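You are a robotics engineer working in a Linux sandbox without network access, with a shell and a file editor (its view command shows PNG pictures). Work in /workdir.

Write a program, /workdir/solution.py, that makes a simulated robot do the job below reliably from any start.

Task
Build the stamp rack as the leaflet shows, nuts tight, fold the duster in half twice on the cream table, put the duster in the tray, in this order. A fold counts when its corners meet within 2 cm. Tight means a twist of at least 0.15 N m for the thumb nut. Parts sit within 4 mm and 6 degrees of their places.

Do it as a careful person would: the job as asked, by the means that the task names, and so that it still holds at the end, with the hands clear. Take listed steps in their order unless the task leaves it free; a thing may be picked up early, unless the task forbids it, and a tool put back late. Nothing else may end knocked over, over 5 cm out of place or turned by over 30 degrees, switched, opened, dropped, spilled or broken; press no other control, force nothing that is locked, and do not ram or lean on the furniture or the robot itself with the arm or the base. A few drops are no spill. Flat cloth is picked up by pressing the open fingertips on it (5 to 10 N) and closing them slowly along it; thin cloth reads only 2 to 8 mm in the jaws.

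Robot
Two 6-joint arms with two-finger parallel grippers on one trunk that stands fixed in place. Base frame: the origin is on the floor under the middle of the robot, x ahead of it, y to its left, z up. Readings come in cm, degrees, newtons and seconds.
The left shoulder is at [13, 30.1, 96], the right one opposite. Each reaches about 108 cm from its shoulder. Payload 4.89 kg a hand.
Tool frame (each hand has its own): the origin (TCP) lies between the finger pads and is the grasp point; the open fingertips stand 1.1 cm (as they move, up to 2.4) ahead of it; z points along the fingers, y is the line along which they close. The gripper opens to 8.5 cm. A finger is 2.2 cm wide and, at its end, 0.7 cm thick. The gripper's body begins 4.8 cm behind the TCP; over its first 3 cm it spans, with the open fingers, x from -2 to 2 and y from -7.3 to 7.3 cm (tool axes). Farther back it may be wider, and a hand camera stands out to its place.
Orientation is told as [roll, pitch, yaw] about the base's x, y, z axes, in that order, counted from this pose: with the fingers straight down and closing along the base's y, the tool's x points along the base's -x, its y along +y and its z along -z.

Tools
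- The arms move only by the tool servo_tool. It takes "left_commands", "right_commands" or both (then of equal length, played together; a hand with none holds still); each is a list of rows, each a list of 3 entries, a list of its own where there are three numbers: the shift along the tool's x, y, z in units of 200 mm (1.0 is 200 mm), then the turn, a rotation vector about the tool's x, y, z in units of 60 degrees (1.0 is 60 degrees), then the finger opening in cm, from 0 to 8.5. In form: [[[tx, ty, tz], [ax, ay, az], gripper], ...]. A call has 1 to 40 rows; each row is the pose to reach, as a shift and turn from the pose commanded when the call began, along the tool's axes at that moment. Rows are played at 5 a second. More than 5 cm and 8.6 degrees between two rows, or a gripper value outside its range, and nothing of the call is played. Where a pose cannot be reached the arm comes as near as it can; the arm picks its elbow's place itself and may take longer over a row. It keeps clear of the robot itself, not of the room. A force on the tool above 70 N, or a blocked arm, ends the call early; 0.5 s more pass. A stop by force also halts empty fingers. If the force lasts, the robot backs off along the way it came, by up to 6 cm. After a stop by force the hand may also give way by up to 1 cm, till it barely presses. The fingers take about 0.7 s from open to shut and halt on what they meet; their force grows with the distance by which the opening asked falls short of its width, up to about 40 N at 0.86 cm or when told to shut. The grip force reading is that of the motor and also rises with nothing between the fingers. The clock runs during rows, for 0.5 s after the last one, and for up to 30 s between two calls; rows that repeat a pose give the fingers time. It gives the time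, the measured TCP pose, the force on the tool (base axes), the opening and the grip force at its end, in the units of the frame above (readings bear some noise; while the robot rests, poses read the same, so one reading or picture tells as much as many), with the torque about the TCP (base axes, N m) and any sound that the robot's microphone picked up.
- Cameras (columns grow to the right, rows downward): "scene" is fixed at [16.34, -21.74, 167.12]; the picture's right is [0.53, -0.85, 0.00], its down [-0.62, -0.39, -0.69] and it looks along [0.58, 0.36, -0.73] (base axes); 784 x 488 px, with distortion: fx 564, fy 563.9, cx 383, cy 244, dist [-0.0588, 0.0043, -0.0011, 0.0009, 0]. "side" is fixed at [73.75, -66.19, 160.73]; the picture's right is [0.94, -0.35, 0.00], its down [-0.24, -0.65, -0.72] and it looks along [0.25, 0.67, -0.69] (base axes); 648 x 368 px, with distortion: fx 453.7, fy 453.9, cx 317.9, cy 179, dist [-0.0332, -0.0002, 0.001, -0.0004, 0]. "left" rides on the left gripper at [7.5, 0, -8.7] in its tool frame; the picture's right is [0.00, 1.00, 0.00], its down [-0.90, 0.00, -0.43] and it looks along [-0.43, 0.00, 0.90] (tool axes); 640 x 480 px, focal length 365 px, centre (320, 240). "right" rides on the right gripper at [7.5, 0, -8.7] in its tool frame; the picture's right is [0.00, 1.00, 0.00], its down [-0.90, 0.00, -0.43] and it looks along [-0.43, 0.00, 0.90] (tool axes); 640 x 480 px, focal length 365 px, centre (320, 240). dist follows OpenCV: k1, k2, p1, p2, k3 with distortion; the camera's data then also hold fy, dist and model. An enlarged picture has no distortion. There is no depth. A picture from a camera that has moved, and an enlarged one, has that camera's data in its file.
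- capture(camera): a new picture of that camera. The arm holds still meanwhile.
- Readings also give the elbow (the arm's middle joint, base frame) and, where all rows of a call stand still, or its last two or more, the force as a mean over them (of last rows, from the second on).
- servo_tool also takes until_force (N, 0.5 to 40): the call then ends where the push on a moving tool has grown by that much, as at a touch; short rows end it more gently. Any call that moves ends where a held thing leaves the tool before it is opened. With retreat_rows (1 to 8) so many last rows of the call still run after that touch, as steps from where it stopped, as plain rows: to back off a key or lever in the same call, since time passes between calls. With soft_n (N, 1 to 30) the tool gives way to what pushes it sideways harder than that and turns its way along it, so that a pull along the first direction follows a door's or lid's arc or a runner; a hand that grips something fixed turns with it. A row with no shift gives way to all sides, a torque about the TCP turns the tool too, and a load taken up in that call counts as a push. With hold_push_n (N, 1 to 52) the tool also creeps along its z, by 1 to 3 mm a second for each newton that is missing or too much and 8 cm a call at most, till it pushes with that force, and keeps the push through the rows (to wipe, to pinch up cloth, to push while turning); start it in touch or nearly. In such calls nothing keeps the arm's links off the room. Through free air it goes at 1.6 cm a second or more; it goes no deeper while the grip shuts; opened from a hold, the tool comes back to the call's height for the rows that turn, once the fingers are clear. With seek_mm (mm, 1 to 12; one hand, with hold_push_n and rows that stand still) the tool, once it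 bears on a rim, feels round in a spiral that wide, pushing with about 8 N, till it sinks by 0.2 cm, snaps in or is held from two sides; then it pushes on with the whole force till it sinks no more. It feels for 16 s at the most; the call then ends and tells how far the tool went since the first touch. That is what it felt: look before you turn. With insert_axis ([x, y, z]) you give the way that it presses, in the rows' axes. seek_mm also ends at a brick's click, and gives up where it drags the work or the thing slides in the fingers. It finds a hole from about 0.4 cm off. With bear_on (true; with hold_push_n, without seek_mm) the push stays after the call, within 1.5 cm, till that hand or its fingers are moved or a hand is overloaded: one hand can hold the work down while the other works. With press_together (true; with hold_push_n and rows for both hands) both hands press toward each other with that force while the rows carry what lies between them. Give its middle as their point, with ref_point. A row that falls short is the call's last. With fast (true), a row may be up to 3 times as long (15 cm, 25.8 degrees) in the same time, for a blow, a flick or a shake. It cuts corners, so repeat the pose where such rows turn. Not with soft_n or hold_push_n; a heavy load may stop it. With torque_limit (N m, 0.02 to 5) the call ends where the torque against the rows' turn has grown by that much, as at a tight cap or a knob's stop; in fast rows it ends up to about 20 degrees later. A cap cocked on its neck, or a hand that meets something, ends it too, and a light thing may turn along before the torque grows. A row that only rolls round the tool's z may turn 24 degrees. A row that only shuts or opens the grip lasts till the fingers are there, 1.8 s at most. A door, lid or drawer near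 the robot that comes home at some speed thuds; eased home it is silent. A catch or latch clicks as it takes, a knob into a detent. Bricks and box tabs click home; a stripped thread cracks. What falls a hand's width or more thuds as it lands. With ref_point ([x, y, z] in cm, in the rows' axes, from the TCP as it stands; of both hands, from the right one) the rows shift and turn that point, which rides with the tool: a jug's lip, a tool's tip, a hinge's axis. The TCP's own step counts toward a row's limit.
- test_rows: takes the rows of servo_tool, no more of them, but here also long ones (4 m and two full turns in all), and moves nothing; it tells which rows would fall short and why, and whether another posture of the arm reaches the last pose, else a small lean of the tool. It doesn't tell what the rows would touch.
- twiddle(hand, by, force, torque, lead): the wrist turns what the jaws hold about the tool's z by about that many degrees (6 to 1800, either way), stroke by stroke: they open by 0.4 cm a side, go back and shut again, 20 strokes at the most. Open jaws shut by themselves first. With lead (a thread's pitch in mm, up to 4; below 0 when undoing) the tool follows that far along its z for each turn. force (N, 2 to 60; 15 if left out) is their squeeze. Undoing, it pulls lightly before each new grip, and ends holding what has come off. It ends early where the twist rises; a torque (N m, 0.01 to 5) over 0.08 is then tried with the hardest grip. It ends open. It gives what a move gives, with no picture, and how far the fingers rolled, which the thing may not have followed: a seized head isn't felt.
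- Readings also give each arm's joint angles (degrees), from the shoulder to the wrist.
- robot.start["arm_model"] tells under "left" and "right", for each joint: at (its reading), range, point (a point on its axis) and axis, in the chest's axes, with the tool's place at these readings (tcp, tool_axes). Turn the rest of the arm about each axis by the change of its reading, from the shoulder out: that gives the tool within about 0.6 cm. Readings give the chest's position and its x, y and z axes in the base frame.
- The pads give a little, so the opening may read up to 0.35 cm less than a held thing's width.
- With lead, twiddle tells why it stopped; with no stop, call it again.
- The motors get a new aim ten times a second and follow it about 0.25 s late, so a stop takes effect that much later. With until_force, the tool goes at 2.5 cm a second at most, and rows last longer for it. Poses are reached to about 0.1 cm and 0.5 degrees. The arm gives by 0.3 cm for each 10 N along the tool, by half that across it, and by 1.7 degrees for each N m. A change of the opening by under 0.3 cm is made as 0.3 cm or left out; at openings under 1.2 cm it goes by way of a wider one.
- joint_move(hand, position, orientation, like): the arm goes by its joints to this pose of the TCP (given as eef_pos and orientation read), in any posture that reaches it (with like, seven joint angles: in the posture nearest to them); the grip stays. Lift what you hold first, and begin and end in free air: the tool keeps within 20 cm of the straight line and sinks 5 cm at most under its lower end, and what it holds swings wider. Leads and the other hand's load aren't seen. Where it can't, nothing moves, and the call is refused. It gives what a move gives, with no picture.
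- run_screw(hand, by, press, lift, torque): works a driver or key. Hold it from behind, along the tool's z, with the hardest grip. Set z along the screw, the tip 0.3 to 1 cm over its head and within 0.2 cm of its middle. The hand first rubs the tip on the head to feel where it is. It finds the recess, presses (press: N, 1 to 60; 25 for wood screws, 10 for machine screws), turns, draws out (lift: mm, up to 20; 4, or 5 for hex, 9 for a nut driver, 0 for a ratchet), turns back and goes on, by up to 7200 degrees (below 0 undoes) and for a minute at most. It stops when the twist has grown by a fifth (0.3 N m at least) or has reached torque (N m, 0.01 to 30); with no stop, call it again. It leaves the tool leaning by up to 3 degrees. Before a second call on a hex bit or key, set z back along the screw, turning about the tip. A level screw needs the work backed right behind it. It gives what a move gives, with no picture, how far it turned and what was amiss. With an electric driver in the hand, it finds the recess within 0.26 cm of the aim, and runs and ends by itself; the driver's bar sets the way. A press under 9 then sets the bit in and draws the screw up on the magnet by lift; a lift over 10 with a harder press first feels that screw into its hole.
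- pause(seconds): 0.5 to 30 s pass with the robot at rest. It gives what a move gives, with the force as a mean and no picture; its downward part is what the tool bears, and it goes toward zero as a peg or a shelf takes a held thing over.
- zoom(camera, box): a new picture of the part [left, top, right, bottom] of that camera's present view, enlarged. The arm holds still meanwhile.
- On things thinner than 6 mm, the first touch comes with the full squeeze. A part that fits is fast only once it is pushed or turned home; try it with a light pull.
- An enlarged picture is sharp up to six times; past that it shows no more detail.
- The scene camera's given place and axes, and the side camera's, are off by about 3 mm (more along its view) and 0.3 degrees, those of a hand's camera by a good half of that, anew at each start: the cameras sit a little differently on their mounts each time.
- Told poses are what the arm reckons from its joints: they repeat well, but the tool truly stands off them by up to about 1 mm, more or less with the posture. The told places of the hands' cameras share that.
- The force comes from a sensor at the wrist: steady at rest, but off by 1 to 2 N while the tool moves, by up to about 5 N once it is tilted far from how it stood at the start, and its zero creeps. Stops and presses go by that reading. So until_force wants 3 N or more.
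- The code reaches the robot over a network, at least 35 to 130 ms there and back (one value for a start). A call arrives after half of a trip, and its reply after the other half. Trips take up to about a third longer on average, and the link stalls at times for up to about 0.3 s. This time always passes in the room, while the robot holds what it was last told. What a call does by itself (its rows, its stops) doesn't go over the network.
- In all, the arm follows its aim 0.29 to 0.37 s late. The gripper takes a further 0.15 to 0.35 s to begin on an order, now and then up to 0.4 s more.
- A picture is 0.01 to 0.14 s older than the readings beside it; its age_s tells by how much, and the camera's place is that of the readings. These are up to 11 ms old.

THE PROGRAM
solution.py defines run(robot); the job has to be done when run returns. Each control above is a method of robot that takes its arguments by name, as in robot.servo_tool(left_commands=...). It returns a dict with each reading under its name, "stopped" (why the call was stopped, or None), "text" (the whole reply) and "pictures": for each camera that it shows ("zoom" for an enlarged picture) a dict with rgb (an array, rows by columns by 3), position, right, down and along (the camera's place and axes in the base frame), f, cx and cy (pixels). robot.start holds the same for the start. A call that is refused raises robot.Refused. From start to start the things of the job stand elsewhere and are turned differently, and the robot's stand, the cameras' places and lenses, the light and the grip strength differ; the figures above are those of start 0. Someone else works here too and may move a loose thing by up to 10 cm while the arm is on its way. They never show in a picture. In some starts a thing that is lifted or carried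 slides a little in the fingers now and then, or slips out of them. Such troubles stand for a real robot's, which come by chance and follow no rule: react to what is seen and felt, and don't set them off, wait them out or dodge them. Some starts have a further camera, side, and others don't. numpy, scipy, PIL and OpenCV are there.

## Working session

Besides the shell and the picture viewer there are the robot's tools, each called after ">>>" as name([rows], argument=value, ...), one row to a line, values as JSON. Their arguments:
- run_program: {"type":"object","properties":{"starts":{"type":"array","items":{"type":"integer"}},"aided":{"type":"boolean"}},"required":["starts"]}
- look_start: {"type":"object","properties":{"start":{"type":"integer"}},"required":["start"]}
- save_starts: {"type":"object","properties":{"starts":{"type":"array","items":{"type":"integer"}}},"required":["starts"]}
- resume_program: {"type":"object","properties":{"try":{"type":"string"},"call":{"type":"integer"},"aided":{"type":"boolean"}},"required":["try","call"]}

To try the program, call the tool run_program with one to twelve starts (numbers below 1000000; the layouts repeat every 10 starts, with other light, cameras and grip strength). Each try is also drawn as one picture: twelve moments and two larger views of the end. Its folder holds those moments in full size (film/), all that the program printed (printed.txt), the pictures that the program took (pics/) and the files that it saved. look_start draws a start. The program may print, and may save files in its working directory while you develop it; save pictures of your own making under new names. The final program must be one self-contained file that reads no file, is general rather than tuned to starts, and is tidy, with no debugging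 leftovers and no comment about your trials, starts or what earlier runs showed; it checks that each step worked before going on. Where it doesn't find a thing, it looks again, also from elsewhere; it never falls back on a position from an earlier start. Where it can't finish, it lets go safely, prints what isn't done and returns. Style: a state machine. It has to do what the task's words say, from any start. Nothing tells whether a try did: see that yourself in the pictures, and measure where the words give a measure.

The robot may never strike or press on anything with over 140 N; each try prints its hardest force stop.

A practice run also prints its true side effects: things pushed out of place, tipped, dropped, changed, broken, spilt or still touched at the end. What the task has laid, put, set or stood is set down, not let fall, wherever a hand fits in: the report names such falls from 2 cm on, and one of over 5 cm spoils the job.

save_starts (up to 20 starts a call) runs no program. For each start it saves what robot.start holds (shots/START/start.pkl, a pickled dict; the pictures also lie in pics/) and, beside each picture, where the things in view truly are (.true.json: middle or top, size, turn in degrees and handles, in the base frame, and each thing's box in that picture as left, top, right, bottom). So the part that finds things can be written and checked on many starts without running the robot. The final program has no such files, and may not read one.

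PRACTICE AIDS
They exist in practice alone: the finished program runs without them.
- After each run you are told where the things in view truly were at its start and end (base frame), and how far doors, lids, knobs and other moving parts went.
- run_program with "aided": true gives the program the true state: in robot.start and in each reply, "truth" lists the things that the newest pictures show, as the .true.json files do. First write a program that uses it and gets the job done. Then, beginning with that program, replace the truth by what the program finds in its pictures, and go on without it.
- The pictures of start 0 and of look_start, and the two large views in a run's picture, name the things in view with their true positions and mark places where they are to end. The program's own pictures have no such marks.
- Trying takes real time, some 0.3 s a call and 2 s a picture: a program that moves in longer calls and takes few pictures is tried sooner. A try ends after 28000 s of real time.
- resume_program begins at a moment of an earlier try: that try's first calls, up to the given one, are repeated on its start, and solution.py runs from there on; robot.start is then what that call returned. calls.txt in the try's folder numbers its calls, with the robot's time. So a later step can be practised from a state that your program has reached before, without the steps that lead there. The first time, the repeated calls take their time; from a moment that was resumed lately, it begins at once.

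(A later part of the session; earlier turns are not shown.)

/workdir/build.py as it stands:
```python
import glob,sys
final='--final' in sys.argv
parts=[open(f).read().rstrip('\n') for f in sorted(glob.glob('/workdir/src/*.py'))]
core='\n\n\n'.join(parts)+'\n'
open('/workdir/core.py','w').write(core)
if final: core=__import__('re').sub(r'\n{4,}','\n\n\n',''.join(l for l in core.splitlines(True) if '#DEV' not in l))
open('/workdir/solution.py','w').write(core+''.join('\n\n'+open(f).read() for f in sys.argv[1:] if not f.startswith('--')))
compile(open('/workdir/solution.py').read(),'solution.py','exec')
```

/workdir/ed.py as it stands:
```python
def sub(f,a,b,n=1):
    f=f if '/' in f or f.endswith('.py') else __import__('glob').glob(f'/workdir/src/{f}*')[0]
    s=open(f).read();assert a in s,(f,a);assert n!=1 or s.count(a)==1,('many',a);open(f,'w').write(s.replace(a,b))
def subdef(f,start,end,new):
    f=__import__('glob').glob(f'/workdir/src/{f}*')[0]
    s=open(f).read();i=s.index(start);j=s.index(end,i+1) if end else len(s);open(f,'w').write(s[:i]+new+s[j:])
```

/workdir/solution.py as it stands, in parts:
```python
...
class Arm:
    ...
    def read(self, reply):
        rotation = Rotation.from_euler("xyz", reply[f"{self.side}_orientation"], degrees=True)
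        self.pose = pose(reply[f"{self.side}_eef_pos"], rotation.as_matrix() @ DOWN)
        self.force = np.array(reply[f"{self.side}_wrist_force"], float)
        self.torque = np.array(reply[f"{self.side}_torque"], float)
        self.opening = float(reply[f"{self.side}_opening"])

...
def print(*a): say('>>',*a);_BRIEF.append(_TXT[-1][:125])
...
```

```bash
cd /workdir && ls && wc -l src/* && cat src/85_fold.py
```

```text
build.py
core.py
cs.py
dev.py
dev_a.py
dev_c.py
dev_e1.py
dev_e2.py
dev_e3.py
dev_e4.py
dev_e5.py
dev_f.py
dev_f1.py
dev_f2.py
dev_f3.py
dev_g.py
dev_h.py
dev_log.py
dev_t.py
ed.py
exp1.py
last.sh
lib0.py
mont.py
pick.py
pics
runs
seq.py
sh.py
shots
show_truth.py
solution.py
src
start0
tmp
v.sh
vis.py
    25 src/00_head.py
   109 src/10_geom.py
   202 src/15_shapes.py
   283 src/20_arm.py
   260 src/30_vision.py
   216 src/40_bench.py
   296 src/50_plan.py
   266 src/60_handling.py
   364 src/70_rack.py
   121 src/75_outline.py
   340 src/80_cloth.py
   285 src/85_fold.py
   196 src/90_job.py
  2963 total
# ---------------------------------------------------------------- the duster

# How far the folded duster's corners stick out over the table's edge: enough for a finger to get under them, too
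# little for them to droop.
OVERHANG = 1.2
# The most that the stack of corners may measure from top to bottom, cloth included, if they meet within 2 cm.
GAPE = 2.2


def long_edge(outline):
    """The two corners of the near long edge, if that shows clearly."""
    def flaws(pair):
        a, b = pair
        return (outline.bend(a, b)[1] + abs(norm(a.point - b.point) - LONG)
                + sum(abs(tip.angle - 90) + abs(tip.sharpness - 80) for tip in pair) / 30)

    pairs = [(a, b) for a, b in outline.corner_pairs(LONG - 2, LONG + 1.5)
             if outline.bend(a, b)[1] < 4.5 and outline.across(a, b)[0] > 0.6 and outline.area > 0.58 * LONG * SHORT]
    return min(pairs, key=flaws, default=None)


def flat_depth(outline):
    """How far from its near long edge the duster lies quite flat and in one layer."""
    edge = long_edge(outline)
    if edge is None or outline.area < 0.74 * LONG * SHORT or outline.bend(*edge)[1] > 2.0:
        return 0.0
    for reach in np.arange(0, SHORT, 0.5):
        if max(abs(outline.depth(tip.point + reach * outline.across(*edge))) for tip in edge) > 1.5 + reach / 25:
            return reach
    return SHORT


def crease_ends(outline, front):
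    """The middles of the open duster's left and right edge.

    They are measured from both long edges, or from the one that neither is turned over nor hangs off the table.
    """
    a, b = long_edge(outline)
    along, across, length = unit(b.point - a.point), outline.across(a, b), norm(b.point - a.point)
    runs, depths = ((outline.points - a.point) @ np.c_[along, across]).T
    columns, middles = np.arange(4, length - 3.9), []
    for column in columns:
        near, *_, far = sorted(depths[np.abs(runs - column) < 0.15])
        hangs = far - near > SHORT - 2.4 and (a.point + column * along + near * across)[0] < front - 0.5
        share = 0.5 if far - near > SHORT - 0.5 else float(hangs)
        middles.append(near + SHORT / 2 - 0.1 + share * (far - near - SHORT))
    crease = np.polynomial.Polynomial.fit(columns, middles, 2)
    return [a.point + run * along + crease(np.clip(run, 2, length - 2)) * across for run in (0, length)]


def check_size(outline, length, slacks, fill):
    """It is a setback unless the outline fills the folded duster's rectangle and no layer sticks out of it far."""
    excess = outline.length - length, outline.width - SHORT / 2
    if np.any(np.greater(excess, slacks)) or outline.area < fill * length * SHORT / 2:
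        raise Setback(f"the folded duster is out of shape ({outline.length:.1f} by {outline.width:.1f} cm)")


class Folder(ClothHandler):
    """Spreads the duster out, folds it twice and lays it in the tray."""

    def __init__(self, rig, bench):
        super().__init__(rig, bench)
        self.tried = []
        self.doubled = False

    def survey(self, attempt=0):
        """The whole outline of the duster on the table; the hand looks from several places if it has to."""
        lookouts = [(18, 0), (26, 0), (8, 0), (18, -20), (18, 20)]
        for x, y in lookouts[attempt % 2:]:
            with suppress(Setback):
                outline = self.outline(self.look_down(self.left, x, np.mean(self.lane) + y, 46))
                if outline.free.mean() > 0.98:
                    return outline
        raise Setback("the duster is not in sight")

    def easiest_pinch(self, outline):
        """The hand and its pinch at the tip that is handiest and most like a corner.

        A duster that is still folded is best scooped up by its top layer. Pinches that failed before come last.
        """
        options = []
        for tip, arm in itertools.product(outline.tips, self.arms):
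            awkward = (arm is self.right) != (tip.point[1] < self.lane[0])
            cost = abs(tip.angle - 100) + abs(tip.sharpness - 73) + 5 * tip.point[0] * self.doubled + 120 * awkward
            for rank, pinch in enumerate([corner_pinch(tip)] * self.doubled + [tip_pinch(tip), tip_pinch(tip, 7)]):
                option = self.pinch_pose(arm, pinch)
                if option and outline.depth(pinch.point) > 0:
                    failures = sum(norm(pinch.point - point) < 2 for point in self.tried)
                    options.append((cost + option[0] / 5 + 180 * rank + 100 * failures, arm, pinch))
        if not options:
            raise Setback("neither hand can get at the duster")
        return min(options, key=lambda option: option[0])[1:]

    def pick_up(self, arm, pinch):
        """Lift the duster off the table by a tip."""
        self.tried.append(pinch.point)
        self.pinch(self.hover({arm: pinch}, 4.0))
        self.tried, self.doubled = [], False
        start = at_height(arm.position, TABLE + 22) - 6 * heading(arm.outward(arm.position))
        self.carry({arm: [self.reaching(arm, start, lean_and_yaw(arm.aim)[1], 5.0)]}, 4.0, 0)

    def aloft(self, height):
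        """A point over the lane that both hands can get at from the side."""
        return np.array([max(self.front + 14, 77), self.lane[1] - 30, TABLE + height])

    def dangle(self, arm):
        """Let the duster hang clear of the table from one hand."""
        self.carry({arm: [self.reaching(arm, self.aloft(57), spare=5.0)]}, 4.0)
        self.probe()  #DEV

    def hand_over(self, giver):
        """Bring the lower hand up beside the upper one and let the duster swing over to it."""
        taker, point = self.other(giver), self.aloft(48)
        beside = point + max(self.span, 20) * (0.78 * self.side(giver) * Y + 0.35 * Z)
        raised = taker.drawn_in(shifted(taker.aim, point - taker.tip))
        self.carry({giver: [self.reaching(giver, beside)], taker: [raised]}, 4.0, 0)
        self.let_go(giver)

    def holds_diagonal(self):
        """Draw the duster taut if the hands may be holding opposite corners. Returns whether they are."""
        return self.span > LONG - 4 and self.stretch(29, 42) > LONG + 4

    def lay_by_diagonal(self):
        """Lay the duster down doubled between two opposite corners, with its other two corners as peaks."""
        self.draw_on(self.span + 0.3, 23)
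        self.let_go(self.right)

    def upper_peak(self):
        """The free corner of the doubled duster's upper layer, and whether a long edge joins it to the left hand."""
        view = self.look_down(self.right, 12, np.mean(self.lane) - 14, 46)
        with suppress(Setback):
            self.update_tray(view, self.tray.pose, 0.4)
        outline = self.outline(view)
        pairs = [(a, b) for a, b in outline.corner_pairs(7, 25, 145) if max(a.point[0], b.point[0]) < self.front + 14]
        if not pairs:
            peak = min(outline.tips, key=lambda tip: tip.point[0], default=None)
            if peak is None or not self.front < peak.point[0] < outline.points[:, 0].min() + 1 or peak.angle > 122:
                raise Setback("the doubled duster shows no free corner")
            return peak, abs(norm(peak.point - self.left.tip) - LONG) < 6
        peaks = min(pairs, key=lambda pair: sum(tip.point[0] for tip in pair))
        notch = outline.bend(*peaks)[0]
        view = self.rig.look_at(self.right, [notch + 3 * X], 8.0)
        left, right = (hem_strength(view, notch, notch - tip.point) for tip in peaks)
        self.note("hems", 1000 * left, 1000 * right); self.draw(view, None)  #DEV
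        return peaks[int(right > left)], right > left

    def edge_pinches(self, outline):
        """Pinches at both corners of the near long edge, if that shows."""
        return dict(zip(self.arms, map(corner_pinch, long_edge(outline) or ())))

    def lay_open(self, pinches):
        """Take hold of a long edge by its corners, hang the duster by it and lay it down."""
        self.pinch(self.hover(pinches, 3.0))
        self.draw_on(self.stretch(33, 35), 23, 2.0)
        self.let_go()

    def smooth_corners(self, outline):
        """Wipe the two corners that were pinched outward and press them flat, unless they are turned over."""
        a, b = long_edge(outline)
        across, presses = outline.across(a, b), {}
        for arm, tip, other in ((self.left, a, b), (self.right, b, a)):
            corner, along = tip.point + SHORT * across, unit(other.point - tip.point)
            for inward in unit([along - across, 2.5 * along - across, along]):
                offset = 0.85 * (along - across) + GATHER / 2 * inward
                option = self.pinch_pose(arm, Pinch(corner, offset, inward, ACROSS))
                if option and outline.depth(corner) > -3:
                    presses.setdefault(arm, (option[1], inward))
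        if not presses:
            return

        def way(*stages):
            return {arm: [shifted(frame, back * inward + height * Z) for back, height in stages]
                    for arm, (frame, inward) in presses.items()}

        self.travel({arm: frames[0] for arm, frames in way((4, 5)).items()}, GATHER)
        self.carry(way((4, 0.5), (0, 0.35)), 1.0)
        self.rig.play({arm: [(arm.aim, GATHER)] * 12 for arm in presses}, hold_push_n=8)
        self.note("pressed", *[f"{arm.side} {arm.force} {arm.position}" for arm in presses])  #DEV
        self.carry(way((0, 5)))

    def crease_pinches(self, outline):
        """Pinches at the middles of the open duster's short edges."""
        ends, pinches = crease_ends(outline, self.front), {}
        for arm, tip, end, spins in zip(self.arms, long_edge(outline), ends, ((0,), (0, 180))):
            inward = unit(np.mean(ends, 0) - end)
            pinches[arm] = Pinch(tip.point, end - tip.point + (1.8 - outline.depth(end)) * inward, inward, spins)
        return pinches

    def fold_lengthwise(self, outline):
        """Lift the open duster by the middles of its short edges, so that it hangs doubled, and lay it down so.

        The left hand keeps hold of its end of the crease.
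        """
        pinches = self.crease_pinches(outline)
        self.hover(pinches, 2.5)
        self.pinch(pinches)
        self.doubled = True
        self.draw_on(self.stretch(19, 34), SHORT / 2 - 1.85 - OVERHANG)
        self.carry({self.right: [shifted(self.right.aim, 0.3 * X)]})
        self.let_go(self.right)

    def ends(self, outline):
        """The near right and the near left corner of the folded duster."""
        near = outline.points[outline.points[:, 0] < outline.points[:, 0].min() + 3.5]
        ends = [near[np.abs(near[:, 1] - y) < 3] for y in (near[:, 1].min(), near[:, 1].max())]
        return ends[0].min(0), np.where(Y, ends[1].max(0), ends[1].min(0))

    def look_at_strip(self):
        outline = self.outline(self.look_down(self.right, 6, self.left.tip[1] - 27, 32))
        self.report("strip", outline)  #DEV
        self.note("ends", np.array(self.ends(outline))[:, 0] - self.front, np.diff(np.array(self.ends(outline))[:, 1]))  #DEV
        check_size(outline, LONG, (1.2, 0.75), 0.957)
        return self.ends(outline)

    def fold_across(self, right_end, left_end):
        """Turn the strip's left end over onto its right end, by the crease and by the two corners."""
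        left, right = self.arms
        toward = self.clamp(right, left_end[1] - 1.6, 90)
        starts = {arm: at_height(arm.tip, TABLE + 1.5) for arm in self.arms}
        shifts = {arm: right_end - left_end + (ahead, 2 * (left_end[1] - arm.tip[1]) + 0.05, 0.3)
                  for arm, ahead in ((left, -0.15), (right, 0.35))}
        yaw, stages = lean_and_yaw(left.aim)[1], []
        for share, height, lean, angle in ((0.03, 3, 0, 15), (0.15, 6, 10, 55), (0.37, 8, 20, 110),
                                           (0.6, 7, 20, 150), (0.85, 3, 20, 175), (1, 0, 20, 180)):
            points = {arm: starts[arm] + share * shifts[arm] + height * Z for arm in self.arms}
            ahead = toward * (1 - angle / 90)
            stages.append({left: tips_at(points[left], yaw + angle, -lean),
                           right: tips_at(points[right], ahead + 90 - angle, 55, ahead)})
        self.carry_both(stages[:-1], 1.5, 1)
        self.check_layers(right, 2)
        self.carry_both(stages[-1:], 1.5, 2)
        self.draw(self.rig.look(left), None)  #DEV
        self.slip_off(right, 1.7, (-4, 0, 0))
        way = [tips_at(right.tip + shift, -90, 55) for shift in ((-4, 0, 3), (-4, -18, 5))]
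        self.carry({right: way}, 1.5, 0)
        self.slip_off(left, 2.0, (3, 0, 0.3), (4, 0, 6))

    def look_at_packet(self):
        outline = self.outline(self.look_down(self.left, 8, self.left.tip[1] + 7, 18), TABLE + 0.5)
        self.report("packet", outline)  #DEV
        check_size(outline, LONG / 2, (0.6, 1.15), 0.975)
        return self.ends(outline)

    def gape(self, corner):
        """The height of the stack of corners, as seen from nearly level with the table's top."""
        yaw, heights, asides = -40, np.arange(-1.5, 2.8, 0.05), np.arange(-1.5, 3.0, 0.05)
        view = self.look_level(self.left, at_height(corner - 16 * heading(yaw), TABLE + 3), yaw)
        grid = at_height(corner, TABLE) + heights[:, None, None] * Z + asides[:, None] * heading(yaw + 90)
        filled = heights[(view.colour_at("red", grid) > 0.5).sum(1) > 2]
        self.note("gape", corner, np.ptp([0, *filled])); self.draw(view, None)  #DEV
        return np.ptp([0, *filled])

    def over_tray(self, back, height, lean):
        """The right hand's pose on the line along which it lays the folded duster in the tray."""
        toward = wrap(self.tray.yaw - 15, 90) + 15
        point = apply(level(self.tray.pose[:3, 3], toward), (-0.9, -6.4, height) + back * heading(55))
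        return self.right.drawn_in(tips_at(point, toward - 90, lean, toward))

    def put_in_tray(self, right_end):
        """Take the folded duster by its four corners, so that they stay together, and lay it in the tray."""
        arm = self.right
        self.find_tray()
        self.clamp(arm, right_end[1] + 1.8, -90)
        self.carry({arm: [tips_at(arm.tip + (4, 5, 10), -90, 40), tips_at(arm.tip + (8, 5, 24), -90, 25)]}, 2.0, 0)
        for _ in range(4):
            self.carry({arm: [self.over_tray(19, 25, 25)]}, 2.5, 2)
            if self.update_tray(self.rig.look(arm), self.tray.pose, 0.02) < 2.5:
                break
        self.check_layers(arm, 4)
        stages = (19, 20, 25), (13.5, 14, 30), (6, 8, 38), (0, 2.5, 42)
        self.carry({arm: [self.over_tray(*stage) for stage in stages]}, 1.5)
        self.draw(self.rig.look(arm), None)  #DEV
        self.slip_off(arm, 3.0, -8 * arm.aim[:3, 2])

    def look_in_tray(self):
        x, y = self.tray.middle[:2]
        view = self.look_down(self.right, x - self.front, y, 32)
        self.update_tray(view, self.tray.pose, 0.1)
        outline = self.outline(view, TABLE + 0.9)
        self.report("tray", outline)  #DEV
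        if np.abs(apply(inverse(self.tray.pose), outline.points)[:, :2]).max() > TRAY_SIDE / 2 + 1.5:
            raise Setback("the duster hangs over the tray's rim")
        check_size(outline, LONG / 2, (0.6, 1.1), 0.945)

    def report(self, *a): pass  #DEV
```

```bash
cd /workdir && cat src/80_cloth.py src/90_job.py; diff -r tmp/src071 src
```

```text
# ---------------------------------------------------------------- handling cloth

LONG, SHORT = 35.4, 24.3
# The opening with which the fingers begin a pinch, and the most that they read when shut on nothing.
GATHER, EMPTY = 5.0, 0.06


class Pinch(namedtuple("Pinch", "mark offset inward spins")):
    """Where and how to pinch up cloth.

    mark: a tip of the outline; offset: from there to the middle between the open fingertips; inward: the direction
    toward the rest of the cloth; spins: the yaws that the hand may take, counted from that direction.
    """

    @property
    def point(self):
        return self.mark + self.offset

    @property
    def scoops(self):
        """Whether the outer finger pushes the cloth's edge up against the inner one, which stays where it is."""
        return self.spins == ACROSS

    def drift(self, closing):
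        """How the hand moves while the fingers close by so much."""
        return self.inward * closing / 2 * self.scoops


def thickness(layers):
    """The least that the jaws read on so many layers of the duster."""
    return 0.085 + 0.065 * layers


def tip_pinch(tip, inset=3.2):
    return Pinch(tip.point, inset * tip.inward, tip.inward, (0, 180))


def corner_pinch(tip):
    return Pinch(tip.point, 0.5 * tip.inward, tip.inward, ACROSS)


def tips_at(point, yaw=0.0, lean=0.0, toward=0.0):
    """Like hand_pose, with the shut fingertips at the point."""
    return hand_pose(point, yaw, lean, toward) @ pose(-Z * fingertip(0))


class ClothHandler:
    """Finds, grips, shakes and lays down the duster with both hands."""

    def __init__(self, rig, bench):
        self.rig, self.bench = rig, bench
        self.left, self.right = self.arms = rig.left, rig.right
        self.tray = Part("tray", "blue")
        self.front = None
        # For each hand that holds the duster, its yaw while the duster hangs between the two.
        self.holding = {}

    @property
    def lane(self):
        """The right and left end of the free stretch of table between the tray and the board."""
        left = self.bench.board.cloud[:, 1].min()
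        return max(left - 46, -999 if self.tray.pose is None else self.tray.cloud[:, 1].max()), left

    @property
    def span(self):
        """The distance between the fingertips of the two hands."""
        return norm(self.left.tip - self.right.tip)

    def side(self, arm):
        return 1 if arm is self.left else -1

    def other(self, arm):
        return self.right if arm is self.left else self.left

    def travel(self, goals, opening):
        """Take empty hands to their poses, over the rack's height; an idle hand gets out of the way."""
        ways, rightmost = {}, min([self.lane[0], *(goal[1, 3] - 15 for goal in goals.values())])
        for arm in filter(lambda arm: arm not in self.holding, self.arms):
            y = self.lane[1] + 8 if arm is self.left else rightmost - 20
            goal = goals.get(arm, hand_pose((self.front - 1, y, TABLE + 24)))
            height = max(min(arm.aim[2, 3], goal[2, 3]), TABLE + 18)
            ends = [shifted(end, Z * max(height - end[2, 3], 0)) for end in (arm.aim, goal)]
            far = norm((goal[:3, 3] - arm.aim[:3, 3])[:2]) > 6
            ways[arm] = [arm.drawn_in(frame) for frame in (ends if far else [arm.aim, goal]) + [goal]]
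        self.rig.follow(self.rig.together(ways, 4.5, opening, rest=1))

    def carry(self, ways, step=3.0, rest=1):
        """Take the hands through their poses and check that they still hold the duster."""
        try:
            self.rig.follow(self.rig.together(ways, step, rest=rest))
        finally:
            self.note("carry", *[f"{arm.side} {arm.opening} {arm.force}" for arm in self.holding], "")  #DEV
            self.check_hold()

    def check_hold(self):
        held = {arm: yaw for arm, yaw in self.holding.items() if arm.opening > EMPTY}
        if len(held) < len(self.holding):
            self.holding = held
            raise Setback("the duster is not in the fingers")

    def check_layers(self, arm, count):
        if arm.opening < thickness(count):
            raise Setback("not all of the duster's corners are in the fingers")

    def outline(self, view, z=TABLE + 0.2):
        rack = [part for part in self.bench.known() if part.colour in ("walnut", "red")]
        try:  #DEV
            outline = None; outline = Outline(view, "red", z, rack)  #DEV
        finally:  #DEV
            self.draw(view, outline)  #DEV
        return Outline(view, "red", z, rack)

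    def look_down(self, arm, x, y, height):
        """A picture from above a place, which is so far beyond the table's front edge."""
        self.travel({arm: hand_pose((self.front + x, y, TABLE + height))}, WIDE)
        return self.rig.look(arm)

    def look_level(self, arm, eye, yaw):
        """A picture from a point, looking along a bearing."""
        self.travel({arm: hand_pose(eye, yaw, 65, yaw) @ pose(-CAMERA)}, WIDE)
        self.check_hold()
        return self.rig.look(arm)

    def find_front(self):
        """Measure where the table's front edge is."""
        self.front, y = self.bench.limits[0][0], np.mean(self.lane)
        self.front = table_edge(self.look_down(self.left, 6, y, 30), (self.front, y))
        self.note("front", self.front)  #DEV

    def find_tray(self):
        """Look for the tray to the right of the lane, from several places if need be."""
        for y in self.bench.board.middle[1] - np.array([70, 84, 56]):
            with suppress(Setback):
                return self.update_tray(self.look_down(self.right, 16, y, 44), level((self.front + 20, y, TABLE)), 0.4)
        raise Setback("the tray is nowhere to be found")

    def update_tray(self, view, guess, share):
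        """Find the tray in a view that shows at least some share of it. Returns how far it is from the guess."""
        frame, shown = find_square(view, "blue", TRAY_SIDE, shifted(guess, TRAY_RIM * Z), 20)
        self.note("tray", frame[:3, 3], bearing(frame[:3, 0]), shown); self.draw(view, None)  #DEV
        if shown < share:
            raise Setback("the tray is not in sight")
        self.tray.pose = shifted(frame, -TRAY_RIM * Z)
        self.bench.fixtures = [self.tray]
        return norm(apply(self.tray.pose, self.tray.shape.hull) - apply(guess, self.tray.shape.hull)).max()

    def pinch_pose(self, arm, pinch):
        """The cost and the pose of the hand that makes a pinch most easily, or None."""
        pressing = [pinch.inward] if pinch.scoops else [cross(Z, pinch.inward), cross(pinch.inward, Z)]
        if min(pinch.point[0] + GATHER / 2 * finger[0] for finger in pressing) < self.front + 0.5:
            return None
        planner, space, options, inward = Planner(self.bench, arm), Space(self.bench), [], bearing(pinch.inward)
        for spin, slant in itertools.product(pinch.spins, (0, 12, -12, 24, -24, 36, -36)):
            frame = hand_pose(pinch.point, inward + spin, 1.3 * pinch.scoops, inward) @ pose(0, turn(Y * slant))
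            frame = frame @ pose((0.75 * np.sign(slant), 0, -fingertip(GATHER)))
            way = [shifted(frame, by) for by in (0.6 * Z, 0.6 * Z + pinch.drift(GATHER), 7 * Z)]
            strains = [planner.strain(at) for at in way]
            if None not in strains and all(space.admits_hand(arm, at, GATHER, 0.5) for at in way):
                options.append((max(strains) + abs(slant) / 2, frame))
        return min(options, key=lambda option: option[0], default=None)

    def can_make(self, pinches):
        return bool(pinches) and all(self.pinch_pose(arm, pinch) for arm, pinch in pinches.items())

    def pinch_poses(self, pinches):
        if not self.can_make(pinches):
            raise Setback("the hand cannot get at the duster there")
        return {arm: self.pinch_pose(arm, pinch)[1] for arm, pinch in pinches.items()}

    def pinch(self, pinches):
        """Press the open fingertips on the cloth and close them slowly along it."""
        frames = self.pinch_poses(pinches)
        self.carry({arm: [shifted(frame, 1.5 * Z)] for arm, frame in frames.items()}, 2.5, 0)
        self.rig.play(self.rig.together({arm: [shifted(frame, -0.2 * Z)] for arm, frame in frames.items()}, 0.45),
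                      until_force=6)
        self.note("touch", *[f"{arm.side} {arm.force} {arm.torque} {arm.position - frames[arm][:3, 3]} {lean_and_yaw(arm.pose)[0]}" for arm in pinches])  #DEV
        for _ in range(4):
            tracks = {}
            for arm, pinch in pinches.items():
                first = min(arm.opening, GATHER)
                gaps = [first] * 5 + list(np.linspace(first, 1.3 * (first > 1.3), 10)) + [0.0] * 6
                tracks[arm] = [(shifted(arm.aim, pinch.drift(first - gap))
                                @ pose(Z * (fingertip(first) - fingertip(gap))), order)
                               for gap, order in zip(gaps, gaps[1:] + [0.0])]
            if not self.rig.play(tracks, hold_push_n=8):
                break
        self.note("pinched", *[f"{arm.side} {arm.opening} {arm.force} {arm.position} {norm(lean_and_yaw(arm.aim)[0]):.0f}" for arm in pinches])  #DEV
        for arm, pinch in pinches.items():
            spin = wrap(lean_and_yaw(arm.aim)[1] - bearing(pinch.inward))
            self.holding[arm] = spin if pinch.scoops else spin - 90 * self.side(arm)
        self.carry({arm: [shifted(arm.aim, 2.0 * Z + 0.6 * pinch.inward)] for arm, pinch in pinches.items()}, 1.0)

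    def hover(self, pinches, within):
        """Go over the pinches. Returns them as set right by a look from close by."""
        height = max(7.0, *(norm(pinch.offset) - 3 for pinch in pinches.values()))
        self.travel({arm: shifted(frame, height * Z) for arm, frame in self.pinch_poses(pinches).items()}, GATHER)
        return {arm: pinch._replace(mark=self.outline(self.rig.look(arm)).tip_near(pinch.mark, within).point)
                for arm, pinch in pinches.items()}

    def clamp(self, arm, y, yaw):
        """Grip the layers that stick out over the table's front edge, with one finger under them.

        The hand points as nearly straight ahead as the arm's length allows. Returns that bearing.
        """
        for toward in range(0, 40, 5):
            shut = tips_at((self.front - 0.2 - toward / 55, y, TABLE + 0.1), yaw + toward, 55, toward)
            if arm.reaches(shut, 1.5):
                break
        ahead, gaps = heading(toward), (7, 6, 5, 4, 3, 2, 1.2, 0, 0, 0)
        frames = [shifted(shut @ pose(Z * (fingertip(0) - fingertip(gap))), gap * (0.25 * ahead + 0.12 * Z))
                  for gap in gaps]
        self.rig.move(arm, [shifted(shut, (-10, -14, 8))], 4.5, gaps[0])
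        self.carry({arm: [shifted(frames[0], -7 * ahead - 0.5 * Z), frames[0]]})
        self.draw(self.rig.look(arm), None)  #DEV
        self.rig.play({arm: zip(frames, gaps[1:] + (0,))})
        self.rig.set_grip(arm, 0.0)
        self.note("clamped", toward, arm.opening, arm.force); self.draw(self.rig.look(arm), None)  #DEV
        self.holding[arm] = yaw
        return toward

    def catch(self, arm, bite):
        """Grip the duster that hangs from the other hand, so far above its lowest tip. Returns whether that worked."""
        top = self.other(arm).tip
        tip, views = at_height(top, TABLE + 37), []
        toward = arm.outward(tip) + 8 * self.side(arm)
        for yaw in (toward, toward - 15, toward + 15):
            eye = at_height(tip - 24 * heading(yaw), max(tip[2] - 2, TABLE + 14))
            views.append(self.look_level(arm, eye, yaw))
            self.draw(views[-1], None)  #DEV
            tip = lowest_point(views[1:] or views, "red", tip)
        way = [hand_pose(tip + bite * Z - back * heading(toward), toward, 80, toward) for back in (9.0, 1.1 - bite / 3)]
        free = all(arm.reaches(frame) and Space(self.bench).admits_hand(arm, frame, WIDE, 0.5) for frame in way)
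        if not free or norm((tip - top)[:2]) > 12.5:
            return False
        self.carry({arm: way}, 2.5, 2)
        self.rig.set_grip(arm, 0.0)
        self.note("caught", arm.opening, self.span)  #DEV
        if arm.opening <= EMPTY:
            self.rig.move(arm, way[:1], grip=WIDE)
            return False
        self.holding[arm] = -90 * self.side(arm)
        return True

    def let_go(self, *arms):
        """Open these hands, or all that hold the duster, and draw them back."""
        arms = arms or list(self.holding)
        self.holding = {arm: yaw for arm, yaw in self.holding.items() if arm not in arms}
        self.watch(arms)  #DEV
        self.rig.play({arm: [(arm.aim, gap) for gap in (1.3, 1.5, 2.9, 4.4, 5.8, 5.8)] for arm in arms})
        self.watch(arms)  #DEV
        self.carry({arm: [arm.drawn_in(arm.aim @ pose(-6 * Z))] for arm in arms}, 2.0, 0)

    def slip_off(self, arm, opening, *shifts):
        """Open a hand a little and draw it off the cloth's edge."""
        del self.holding[arm]
        self.rig.set_grip(arm, opening)
        self.carry({arm: [arm.drawn_in(shifted(arm.aim, shift)) for shift in shifts]}, 1.5, 0)

    def reaching(self, arm, point, yaw=None, spare=1.0, least=0):
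        """The pose with the shut fingertips at a point, leant outward as little as the arm's length allows."""
        yaw = self.holding[arm] if yaw is None else yaw
        for lean, twist in itertools.product(range(least, 80, 5), (0, 15, -15)):
            frame = tips_at(point, yaw + twist, lean, arm.outward(point))
            if arm.reaches(frame, spare):
                break
        return frame

    def shake(self, arm):
        """Swing a hand to and fro, so that folds fall out of what hangs from it."""
        shifts = (7, 7, -7, -7) * 3 + (0,) * 4
        self.rig.play({arm: [(shifted(arm.aim, shift * Y), 0.0) for shift in shifts]}, fast=True)

    def abreast(self, x, height, span, skew=0.0, lean=0):
        """The poses of both hands side by side over the lane, so far beyond the table's front edge.

        The right hand is ahead by the skew; the lean keeps the left gripper's body back from the rack.
        """
        middle = np.array([self.front + x, min(np.mean(self.lane), self.lane[1] - span / 2 - 3), TABLE + height])
        return {self.left: self.reaching(self.left, middle + span / 2 * Y, least=lean),
                self.right: self.reaching(self.right, middle - span / 2 * Y + skew * X)}

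    def carry_both(self, stages, step=3.0, rest=1):
        self.carry({arm: [stage[arm] for stage in stages] for arm in self.arms}, step, rest)

    def stretch(self, height, widest):
        """Lift the duster between both hands and draw it just taut. Returns the hands' distance."""
        raised = {arm: arm.drawn_in(shifted(arm.aim, Z * max(TABLE + 10 - arm.tip[2], 0))) for arm in self.arms}
        self.carry_both([raised, self.abreast(15, height, max(self.span - 2.5, 21))], 4.0)
        apart = {arm: [frame] for arm, frame in self.abreast(15, height, widest).items()}
        self.rig.play(self.rig.together(apart, 0.25), until_force=4)
        self.check_hold()
        pull = max(self.right.force[1] - self.left.force[1], 0) / 2
        span = self.span - min(pull / 6, 1.5)
        self.note("taut", self.span, pull, span)  #DEV
        self.carry_both([self.abreast(15, height, span - 0.6)], rest=0)
        return span

    def draw_on(self, span, farthest, skew=0.0):
        """Draw what hangs between the hands over the table's front edge, which wipes it smooth, and lay it down.

        The hands go so many cm beyond the edge, or as far as the rack and the tray leave room for them.
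        """
        space, ends = Space(self.bench), [farthest, *np.arange(farthest - 0.5, 15, -0.5)]
        for last, low, lean in itertools.product(ends, (1.2, 2.8), (0, 10, 20)):
            if all(space.admits_hand(arm, shifted(frame, up * Z), GATHER + 0.8, 0.7) for up in (0, 3, 6)
                   for arm, frame in self.abreast(last, low, span, skew, lean).items()):
                break
        else:
            raise Setback("there is no room to lay the duster down")
        self.note("last", last, low, lean)  #DEV
        way = (-11, self.left.tip[2] - TABLE - 1), (-11, 13), (-5.5, 7)
        self.carry_both([self.abreast(x, height, span) for x, height in way], 3.5, 0)
        self.carry_both([self.abreast(x, height, span, skew, lean) for x, height in ((last - 5, 4), (last, low))], 2.0)

    def step_aside(self, arm):
        """Take an empty hand away from the other one; before the table's edge it passes low, under the other arm."""
        back, rise = arm.aim @ pose(-6 * Z), 14
        if back[0, 3] < self.front - 3:
            back[2, 3], rise = TABLE + 5, 0
        aside = shifted(back, (0, (25 - rise / 2) * self.side(arm), rise))
        self.rig.glide(arm, [arm.drawn_in(back), arm.drawn_in(aside)])

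    def set_down(self):
        """Lift whatever the hands hold, lay it on the lane well clear of the table's edge, and let go."""
        if len(self.holding) > 1:
            self.let_go(self.right)
        for arm in (self.right, self.left):
            if arm not in self.holding and self.span < 30:
                self.step_aside(arm)
        self.travel({}, WIDE)
        for arm in list(self.holding):
            way = [(self.front + x, np.mean(self.lane), TABLE + z) for x, z in ((14, 44), (16, 20), (24, 3))]
            raised = at_height(arm.tip, max(arm.tip[2], TABLE + 12))
            self.carry({arm: [self.reaching(arm, point) for point in [raised, *way]]})
            self.let_go()

    def note(self, *a): pass  #DEV
    def draw(self, *a): pass  #DEV
    def probe(self, *a): pass  #DEV
    def watch(self, *a): pass  #DEV
# ---------------------------------------------------------------- the job

class Job:
    """The state machine. Each state is a method that returns the next state, or None at the end.

    A state that raises a Setback leads to the fallback state, until the setbacks outnumber the patience.
    """

    def __init__(self, robot):
        self.rig = Rig(robot)
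        self.builder = Builder(self.rig, self.rig.left)
        self.folder = Folder(self.rig, self.builder.bench)
        self.undone = ["build the stamp rack", "fold the duster twice", "put the duster in the tray"]
        self.fallback, self.patience, self.setbacks = self.prepare, 8, 0
        self.outline = self.pinches = self.ends = None
        self.catches = self.spreads = self.inspections = self.refolds = 0
        self.handed_over = False

    def run(self, state):
        while state:
            self.trace(state.__name__)  #DEV
            try:
                state = state()
            except Setback as setback:
                print(f"{state.__name__}: {setback}")
                self.setbacks += 1
                if self.setbacks <= self.patience:
                    state = self.fallback
                else:
                    state = self.give_up if self.setbacks <= self.patience + 3 else None
        print(f"Not done: {', '.join(self.undone)}." if self.undone else "The job is done.")

    def prepare(self):
        rig = self.rig
        rig.calibrate(rig.right)
        rig.move(rig.right, [hand_pose((52, -25, TABLE + 28))])
        rig.calibrate(rig.left)
        self.fallback = self.regroup
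        return self.survey

    # The rack

    def regroup(self):
        self.builder.rise(4.0)
        self.builder.check_hold()
        if self.builder.load:
            self.builder.put_aside()
        return self.survey

    def survey(self):
        self.builder.survey(max(self.setbacks - 1, 0))
        return self.check_rack if self.builder.filled or self.setbacks else self.place_base

    def place_base(self):
        self.builder.prepare_site()
        return self.assemble

    def assemble(self):
        index = self.builder.open_places[0]
        self.builder.fit(index)
        self.setbacks = 0
        return self.check_rack if PLACES[index].kind == "nut" or not self.builder.open_places else self.assemble

    def check_rack(self):
        self.builder.review(max(self.setbacks - 1, 0))
        if not self.builder.open_places:
            return self.leave_rack
        return self.assemble if self.builder.filled or self.builder.unfinished else self.place_base

    def leave_rack(self):
        del self.undone[0]
        self.builder.bench.heaps = np.zeros((0, 3))
        self.fallback, self.patience, self.setbacks = self.measure_table, 30, 0
        return self.measure_table

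    # Spreading the duster: hung by any point, its lowest tip is a corner; hung by a corner, it is the opposite one.

    def measure_table(self):
        self.folder.find_front()
        self.fallback = self.set_duster_down
        return self.find_tray

    def set_duster_down(self):
        self.folder.set_down()
        return self.find_tray

    def find_tray(self):
        self.folder.find_tray()
        return self.inspect_duster

    def ready_to_fold(self):
        """The far edge may be turned over, as that falls out when the duster hangs; the more so after several lays."""
        return (flat_depth(self.outline) > max(23 - 2 * self.spreads, 17)
                and self.folder.can_make(self.folder.crease_pinches(self.outline)))

    def inspect_duster(self):
        """Choose by how the duster lies; what has failed twice on it as it lies gives way to the next best."""
        folder = self.folder
        self.outline = folder.survey(self.setbacks)
        folder.report(f"view {flat_depth(self.outline):.0f}", self.outline)  #DEV
        self.inspections += 1
        if self.inspections <= 2 and self.ready_to_fold():
            return self.smooth if self.outline.area > 0.92 * LONG * SHORT else self.fold_once
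        self.pinches = folder.edge_pinches(self.outline)
        if self.inspections <= 3 and self.spreads < 5 and folder.can_make(self.pinches):
            return self.spread
        self.pinches = dict([folder.easiest_pinch(self.outline)])
        return self.lift_duster

    def lift_duster(self):
        self.folder.pick_up(*self.pinches.popitem())
        self.catches = self.spreads = self.inspections = 0
        self.handed_over = False
        return self.catch_corner

    def catch_corner(self):
        folder = self.folder
        upper, = folder.holding
        self.catches += 1
        if self.catches > 5:
            raise Setback("the duster does not hang by a corner")
        folder.dangle(upper)
        again = self.catches > 1 + self.handed_over
        if again and self.handed_over:
            folder.shake(upper)
        if not folder.catch(folder.other(upper), 1.2 if again else 0.3 if self.handed_over else 0.7):
            return self.catch_corner
        if self.handed_over and folder.holds_diagonal():
            return self.find_long_edge
        folder.hand_over(upper)
        self.handed_over = True
        return self.catch_corner

    def find_long_edge(self):
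        folder = self.folder
        folder.doubled = max(arm.opening for arm in folder.arms) > thickness(3)
        folder.lay_by_diagonal()
        peak, joined = folder.upper_peak()
        if joined:
            self.pinches = {folder.right: corner_pinch(peak)}
            return self.spread
        folder.let_go()
        self.setbacks += 1
        self.pinches = {folder.left: tip_pinch(peak)}
        return self.lift_duster if self.setbacks <= self.patience else self.give_up

    def spread(self):
        self.spreads += 1
        self.folder.lay_open(self.pinches)
        self.inspections = 0
        return self.inspect_duster

    def smooth(self):
        self.folder.smooth_corners(self.outline)
        self.outline = self.folder.survey()
        self.folder.report(f"smoothed {flat_depth(self.outline):.0f}", self.outline)  #DEV
        return self.fold_once if self.ready_to_fold() else self.inspect_duster

    # Folding the duster and putting it away

    def fold_once(self):
        self.folder.fold_lengthwise(self.outline)
        self.ends = self.folder.look_at_strip()
        return self.fold_twice

    def fold_twice(self):
        self.folder.fold_across(*self.ends)
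        self.ends = self.folder.look_at_packet()
        if self.folder.gape(self.ends[0]) > GAPE and self.refolds < 3:
            self.refolds += 1
            raise Setback("a corner of the folded duster stands off the others")
        return self.stow

    def stow(self):
        self.folder.put_in_tray(self.ends[0])
        self.folder.look_in_tray()
        self.undone = []
        self.fallback = self.stand_clear
        return self.stand_clear

    def stand_clear(self):
        self.folder.travel({}, WIDE)

    def give_up(self):
        """Set down whatever is in the hands."""
        if self.folder.front is None:
            self.regroup()
        else:
            self.folder.set_down()

    def trace(self, *a): pass  #DEV


def run(robot):
    job = Job(robot)
    job.run(job.prepare)
diff -r tmp/src071/15_shapes.py src/15_shapes.py
68a69,73
>     def paint(self, colour, below):
>         """Give the edges under some height another colour."""
>         self.samples = [(*s[:-1], colour if s[0][2] < below else s[-1]) for s in self.samples]
>         return self
> 
166c171,172
<         "knob": lambda: Shape().turned(knob, colour).hole(circle(0.36), 0.0, -Z, colour, 1.0),
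---
>         # The knob's glossy underside takes on the hue of what it stands on.
>         "knob": lambda: Shape().turned(knob, colour).hole(circle(0.36), 0.0, -Z, colour, 1.0).paint("dark", 1.25),
diff -r tmp/src071/30_vision.py src/30_vision.py
15a16
>     "dark": (ANY, ANY, (-2, -1, 0.34, 0.5)),
diff -r tmp/src071/40_bench.py src/40_bench.py
4c4
< RESTING_TILTS = {"post": (0, 90), "nut": (0, 90), "knob": (0, 180, 72), "stamp": (0, 98, 72)}
---
> RESTING_TILTS = {"post": (0, 90), "nut": (0, 90), "knob": (0, 180, 68, 90, 136), "stamp": (0, 98, 72)}
157,158c157,159
<         flat = [entry for entry in found[3:] if abs(entry[1][2, 2]) > 0.99]
<         likeliest = found[:3 + 3 * large] + flat[:2 + 3 * large]
---
>         count = 3 + 3 * large if near is None else 32
>         flat = [entry for entry in found[count:] if abs(entry[1][2, 2]) > 0.99]
>         likeliest = found[:count] + flat[:2 + 3 * large]
diff -r tmp/src071/50_plan.py src/50_plan.py
156c156
<             for extra, target in sorted(targets, key=lambda entry: entry[0])[:30]:
---
>             for extra, target in sorted(targets, key=lambda entry: entry[0])[:30 if best else None]:
diff -r tmp/src071/85_fold.py src/85_fold.py
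46c46
<         middles.append(near + SHORT / 2 + share * (far - near - SHORT))
---
>         middles.append(near + SHORT / 2 - 0.1 + share * (far - near - SHORT))
220,221c220,221
<         shifts = {arm: right_end - left_end + (ahead, 2 * (left_end[1] - arm.tip[1]) + 0.3, 0.3)
<                   for arm, ahead in ((left, -0.25), (right, 0.25))}
---
>         shifts = {arm: right_end - left_end + (ahead, 2 * (left_end[1] - arm.tip[1]) + 0.05, 0.3)
>                   for arm, ahead in ((left, -0.15), (right, 0.35))}
233c233,235
<         self.slip_off(right, 1.7, (-4, 0, 0), (-8, 0, 3), (-8, -18, 5))
---
>         self.slip_off(right, 1.7, (-4, 0, 0))
>         way = [tips_at(right.tip + shift, -90, 55) for shift in ((-4, 0, 3), (-4, -18, 5))]
>         self.carry({right: way}, 1.5, 0)
```

```bash
cd /workdir && export PYTHONPATH=$PYTHONPATH:/workdir && python3 - <<'E'
from ed import *
sub('85',"ahead = toward * (1 - angle / 90)","ahead = max(toward * (1 - angle / 90), -25)")
E
python3 build.py --final && rm -rf tmp/src074 && cp -r src tmp/src074 && cp solution.py tmp/solution074.py && wc solution.py && grep -n -i "DEV\|open(\|truth\|imwrite\|\.save\|pickle" solution.py; awk 'length>120' solution.py | wc -l; python3 - <<'E'
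import ast,re,builtins
s=open('/workdir/solution.py').read()
t=ast.parse(s)
names=set()
for n in ast.walk(t):
    if isinstance(n,(ast.FunctionDef,ast.ClassDef)): names.add(n.name)
for n in t.body:
    if isinstance(n,ast.Assign):
        for x in ast.walk(n):
            if isinstance(x,ast.Name) and isinstance(x.ctx,ast.Store): names.add(x.id)
    if isinstance(n,(ast.Import,ast.ImportFrom)):
        for a in n.names: names.add(a.asname or a.name)
print('unused',[n for n in names if len(re.findall(r'\b'+re.escape(n)+r'\b',s))<2])
# attributes stored and never loaded
st={n.attr for n in ast.walk(t) if isinstance(n,ast.Attribute) and isinstance(n.ctx,ast.Store)}
ld={n.attr for n in ast.walk(t) if isinstance(n,ast.Attribute) and isinstance(n.ctx,ast.Load)}
print('stored only',st-ld)
# unused locals / undefined names
allstore={n.id for n in ast.walk(t) if isinstance(n,ast.Name) and isinstance(n.ctx,ast.Store)}|{a.arg for a in ast.walk(t) if isinstance(a,ast.arg)}|names|set(dir(builtins))|{h.name for h in ast.walk(t) if isinstance(h,ast.ExceptHandler)}
print('undefined',{n.id for n in ast.walk(t) if isinstance(n,ast.Name)}-allstore)
for f in ast.walk(t):
    if isinstance(f,ast.FunctionDef):
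        a={n.id for n in ast.walk(f) if isinstance(n,ast.Name) and isinstance(n.ctx,ast.Store)}|{x.arg for x in f.args.args}
        b={n.id for n in ast.walk(f) if isinstance(n,ast.Name) and isinstance(n.ctx,ast.Load)}
        u=a-b-{'_','self'}
        if u: print(f.name,u)
selfcalls={n.attr for n in ast.walk(t) if isinstance(n,ast.Attribute) and isinstance(n.value,ast.Name) and n.value.id=='self'}
print('self undefined',selfcalls-names-st)
E
```

```text
  2918  17492 145058 solution.py
2601:    def lay_open(self, pinches):
2874:        self.folder.lay_open(self.pinches)
0
unused ['fit_bar', 'fit_pad', 'fit_knob', 'fit_nut', 'fit_post', 'fit_stamp']
stored only set()
undefined set()
self undefined {'PITCH', 'mark', 'spins', 'inward'}
```

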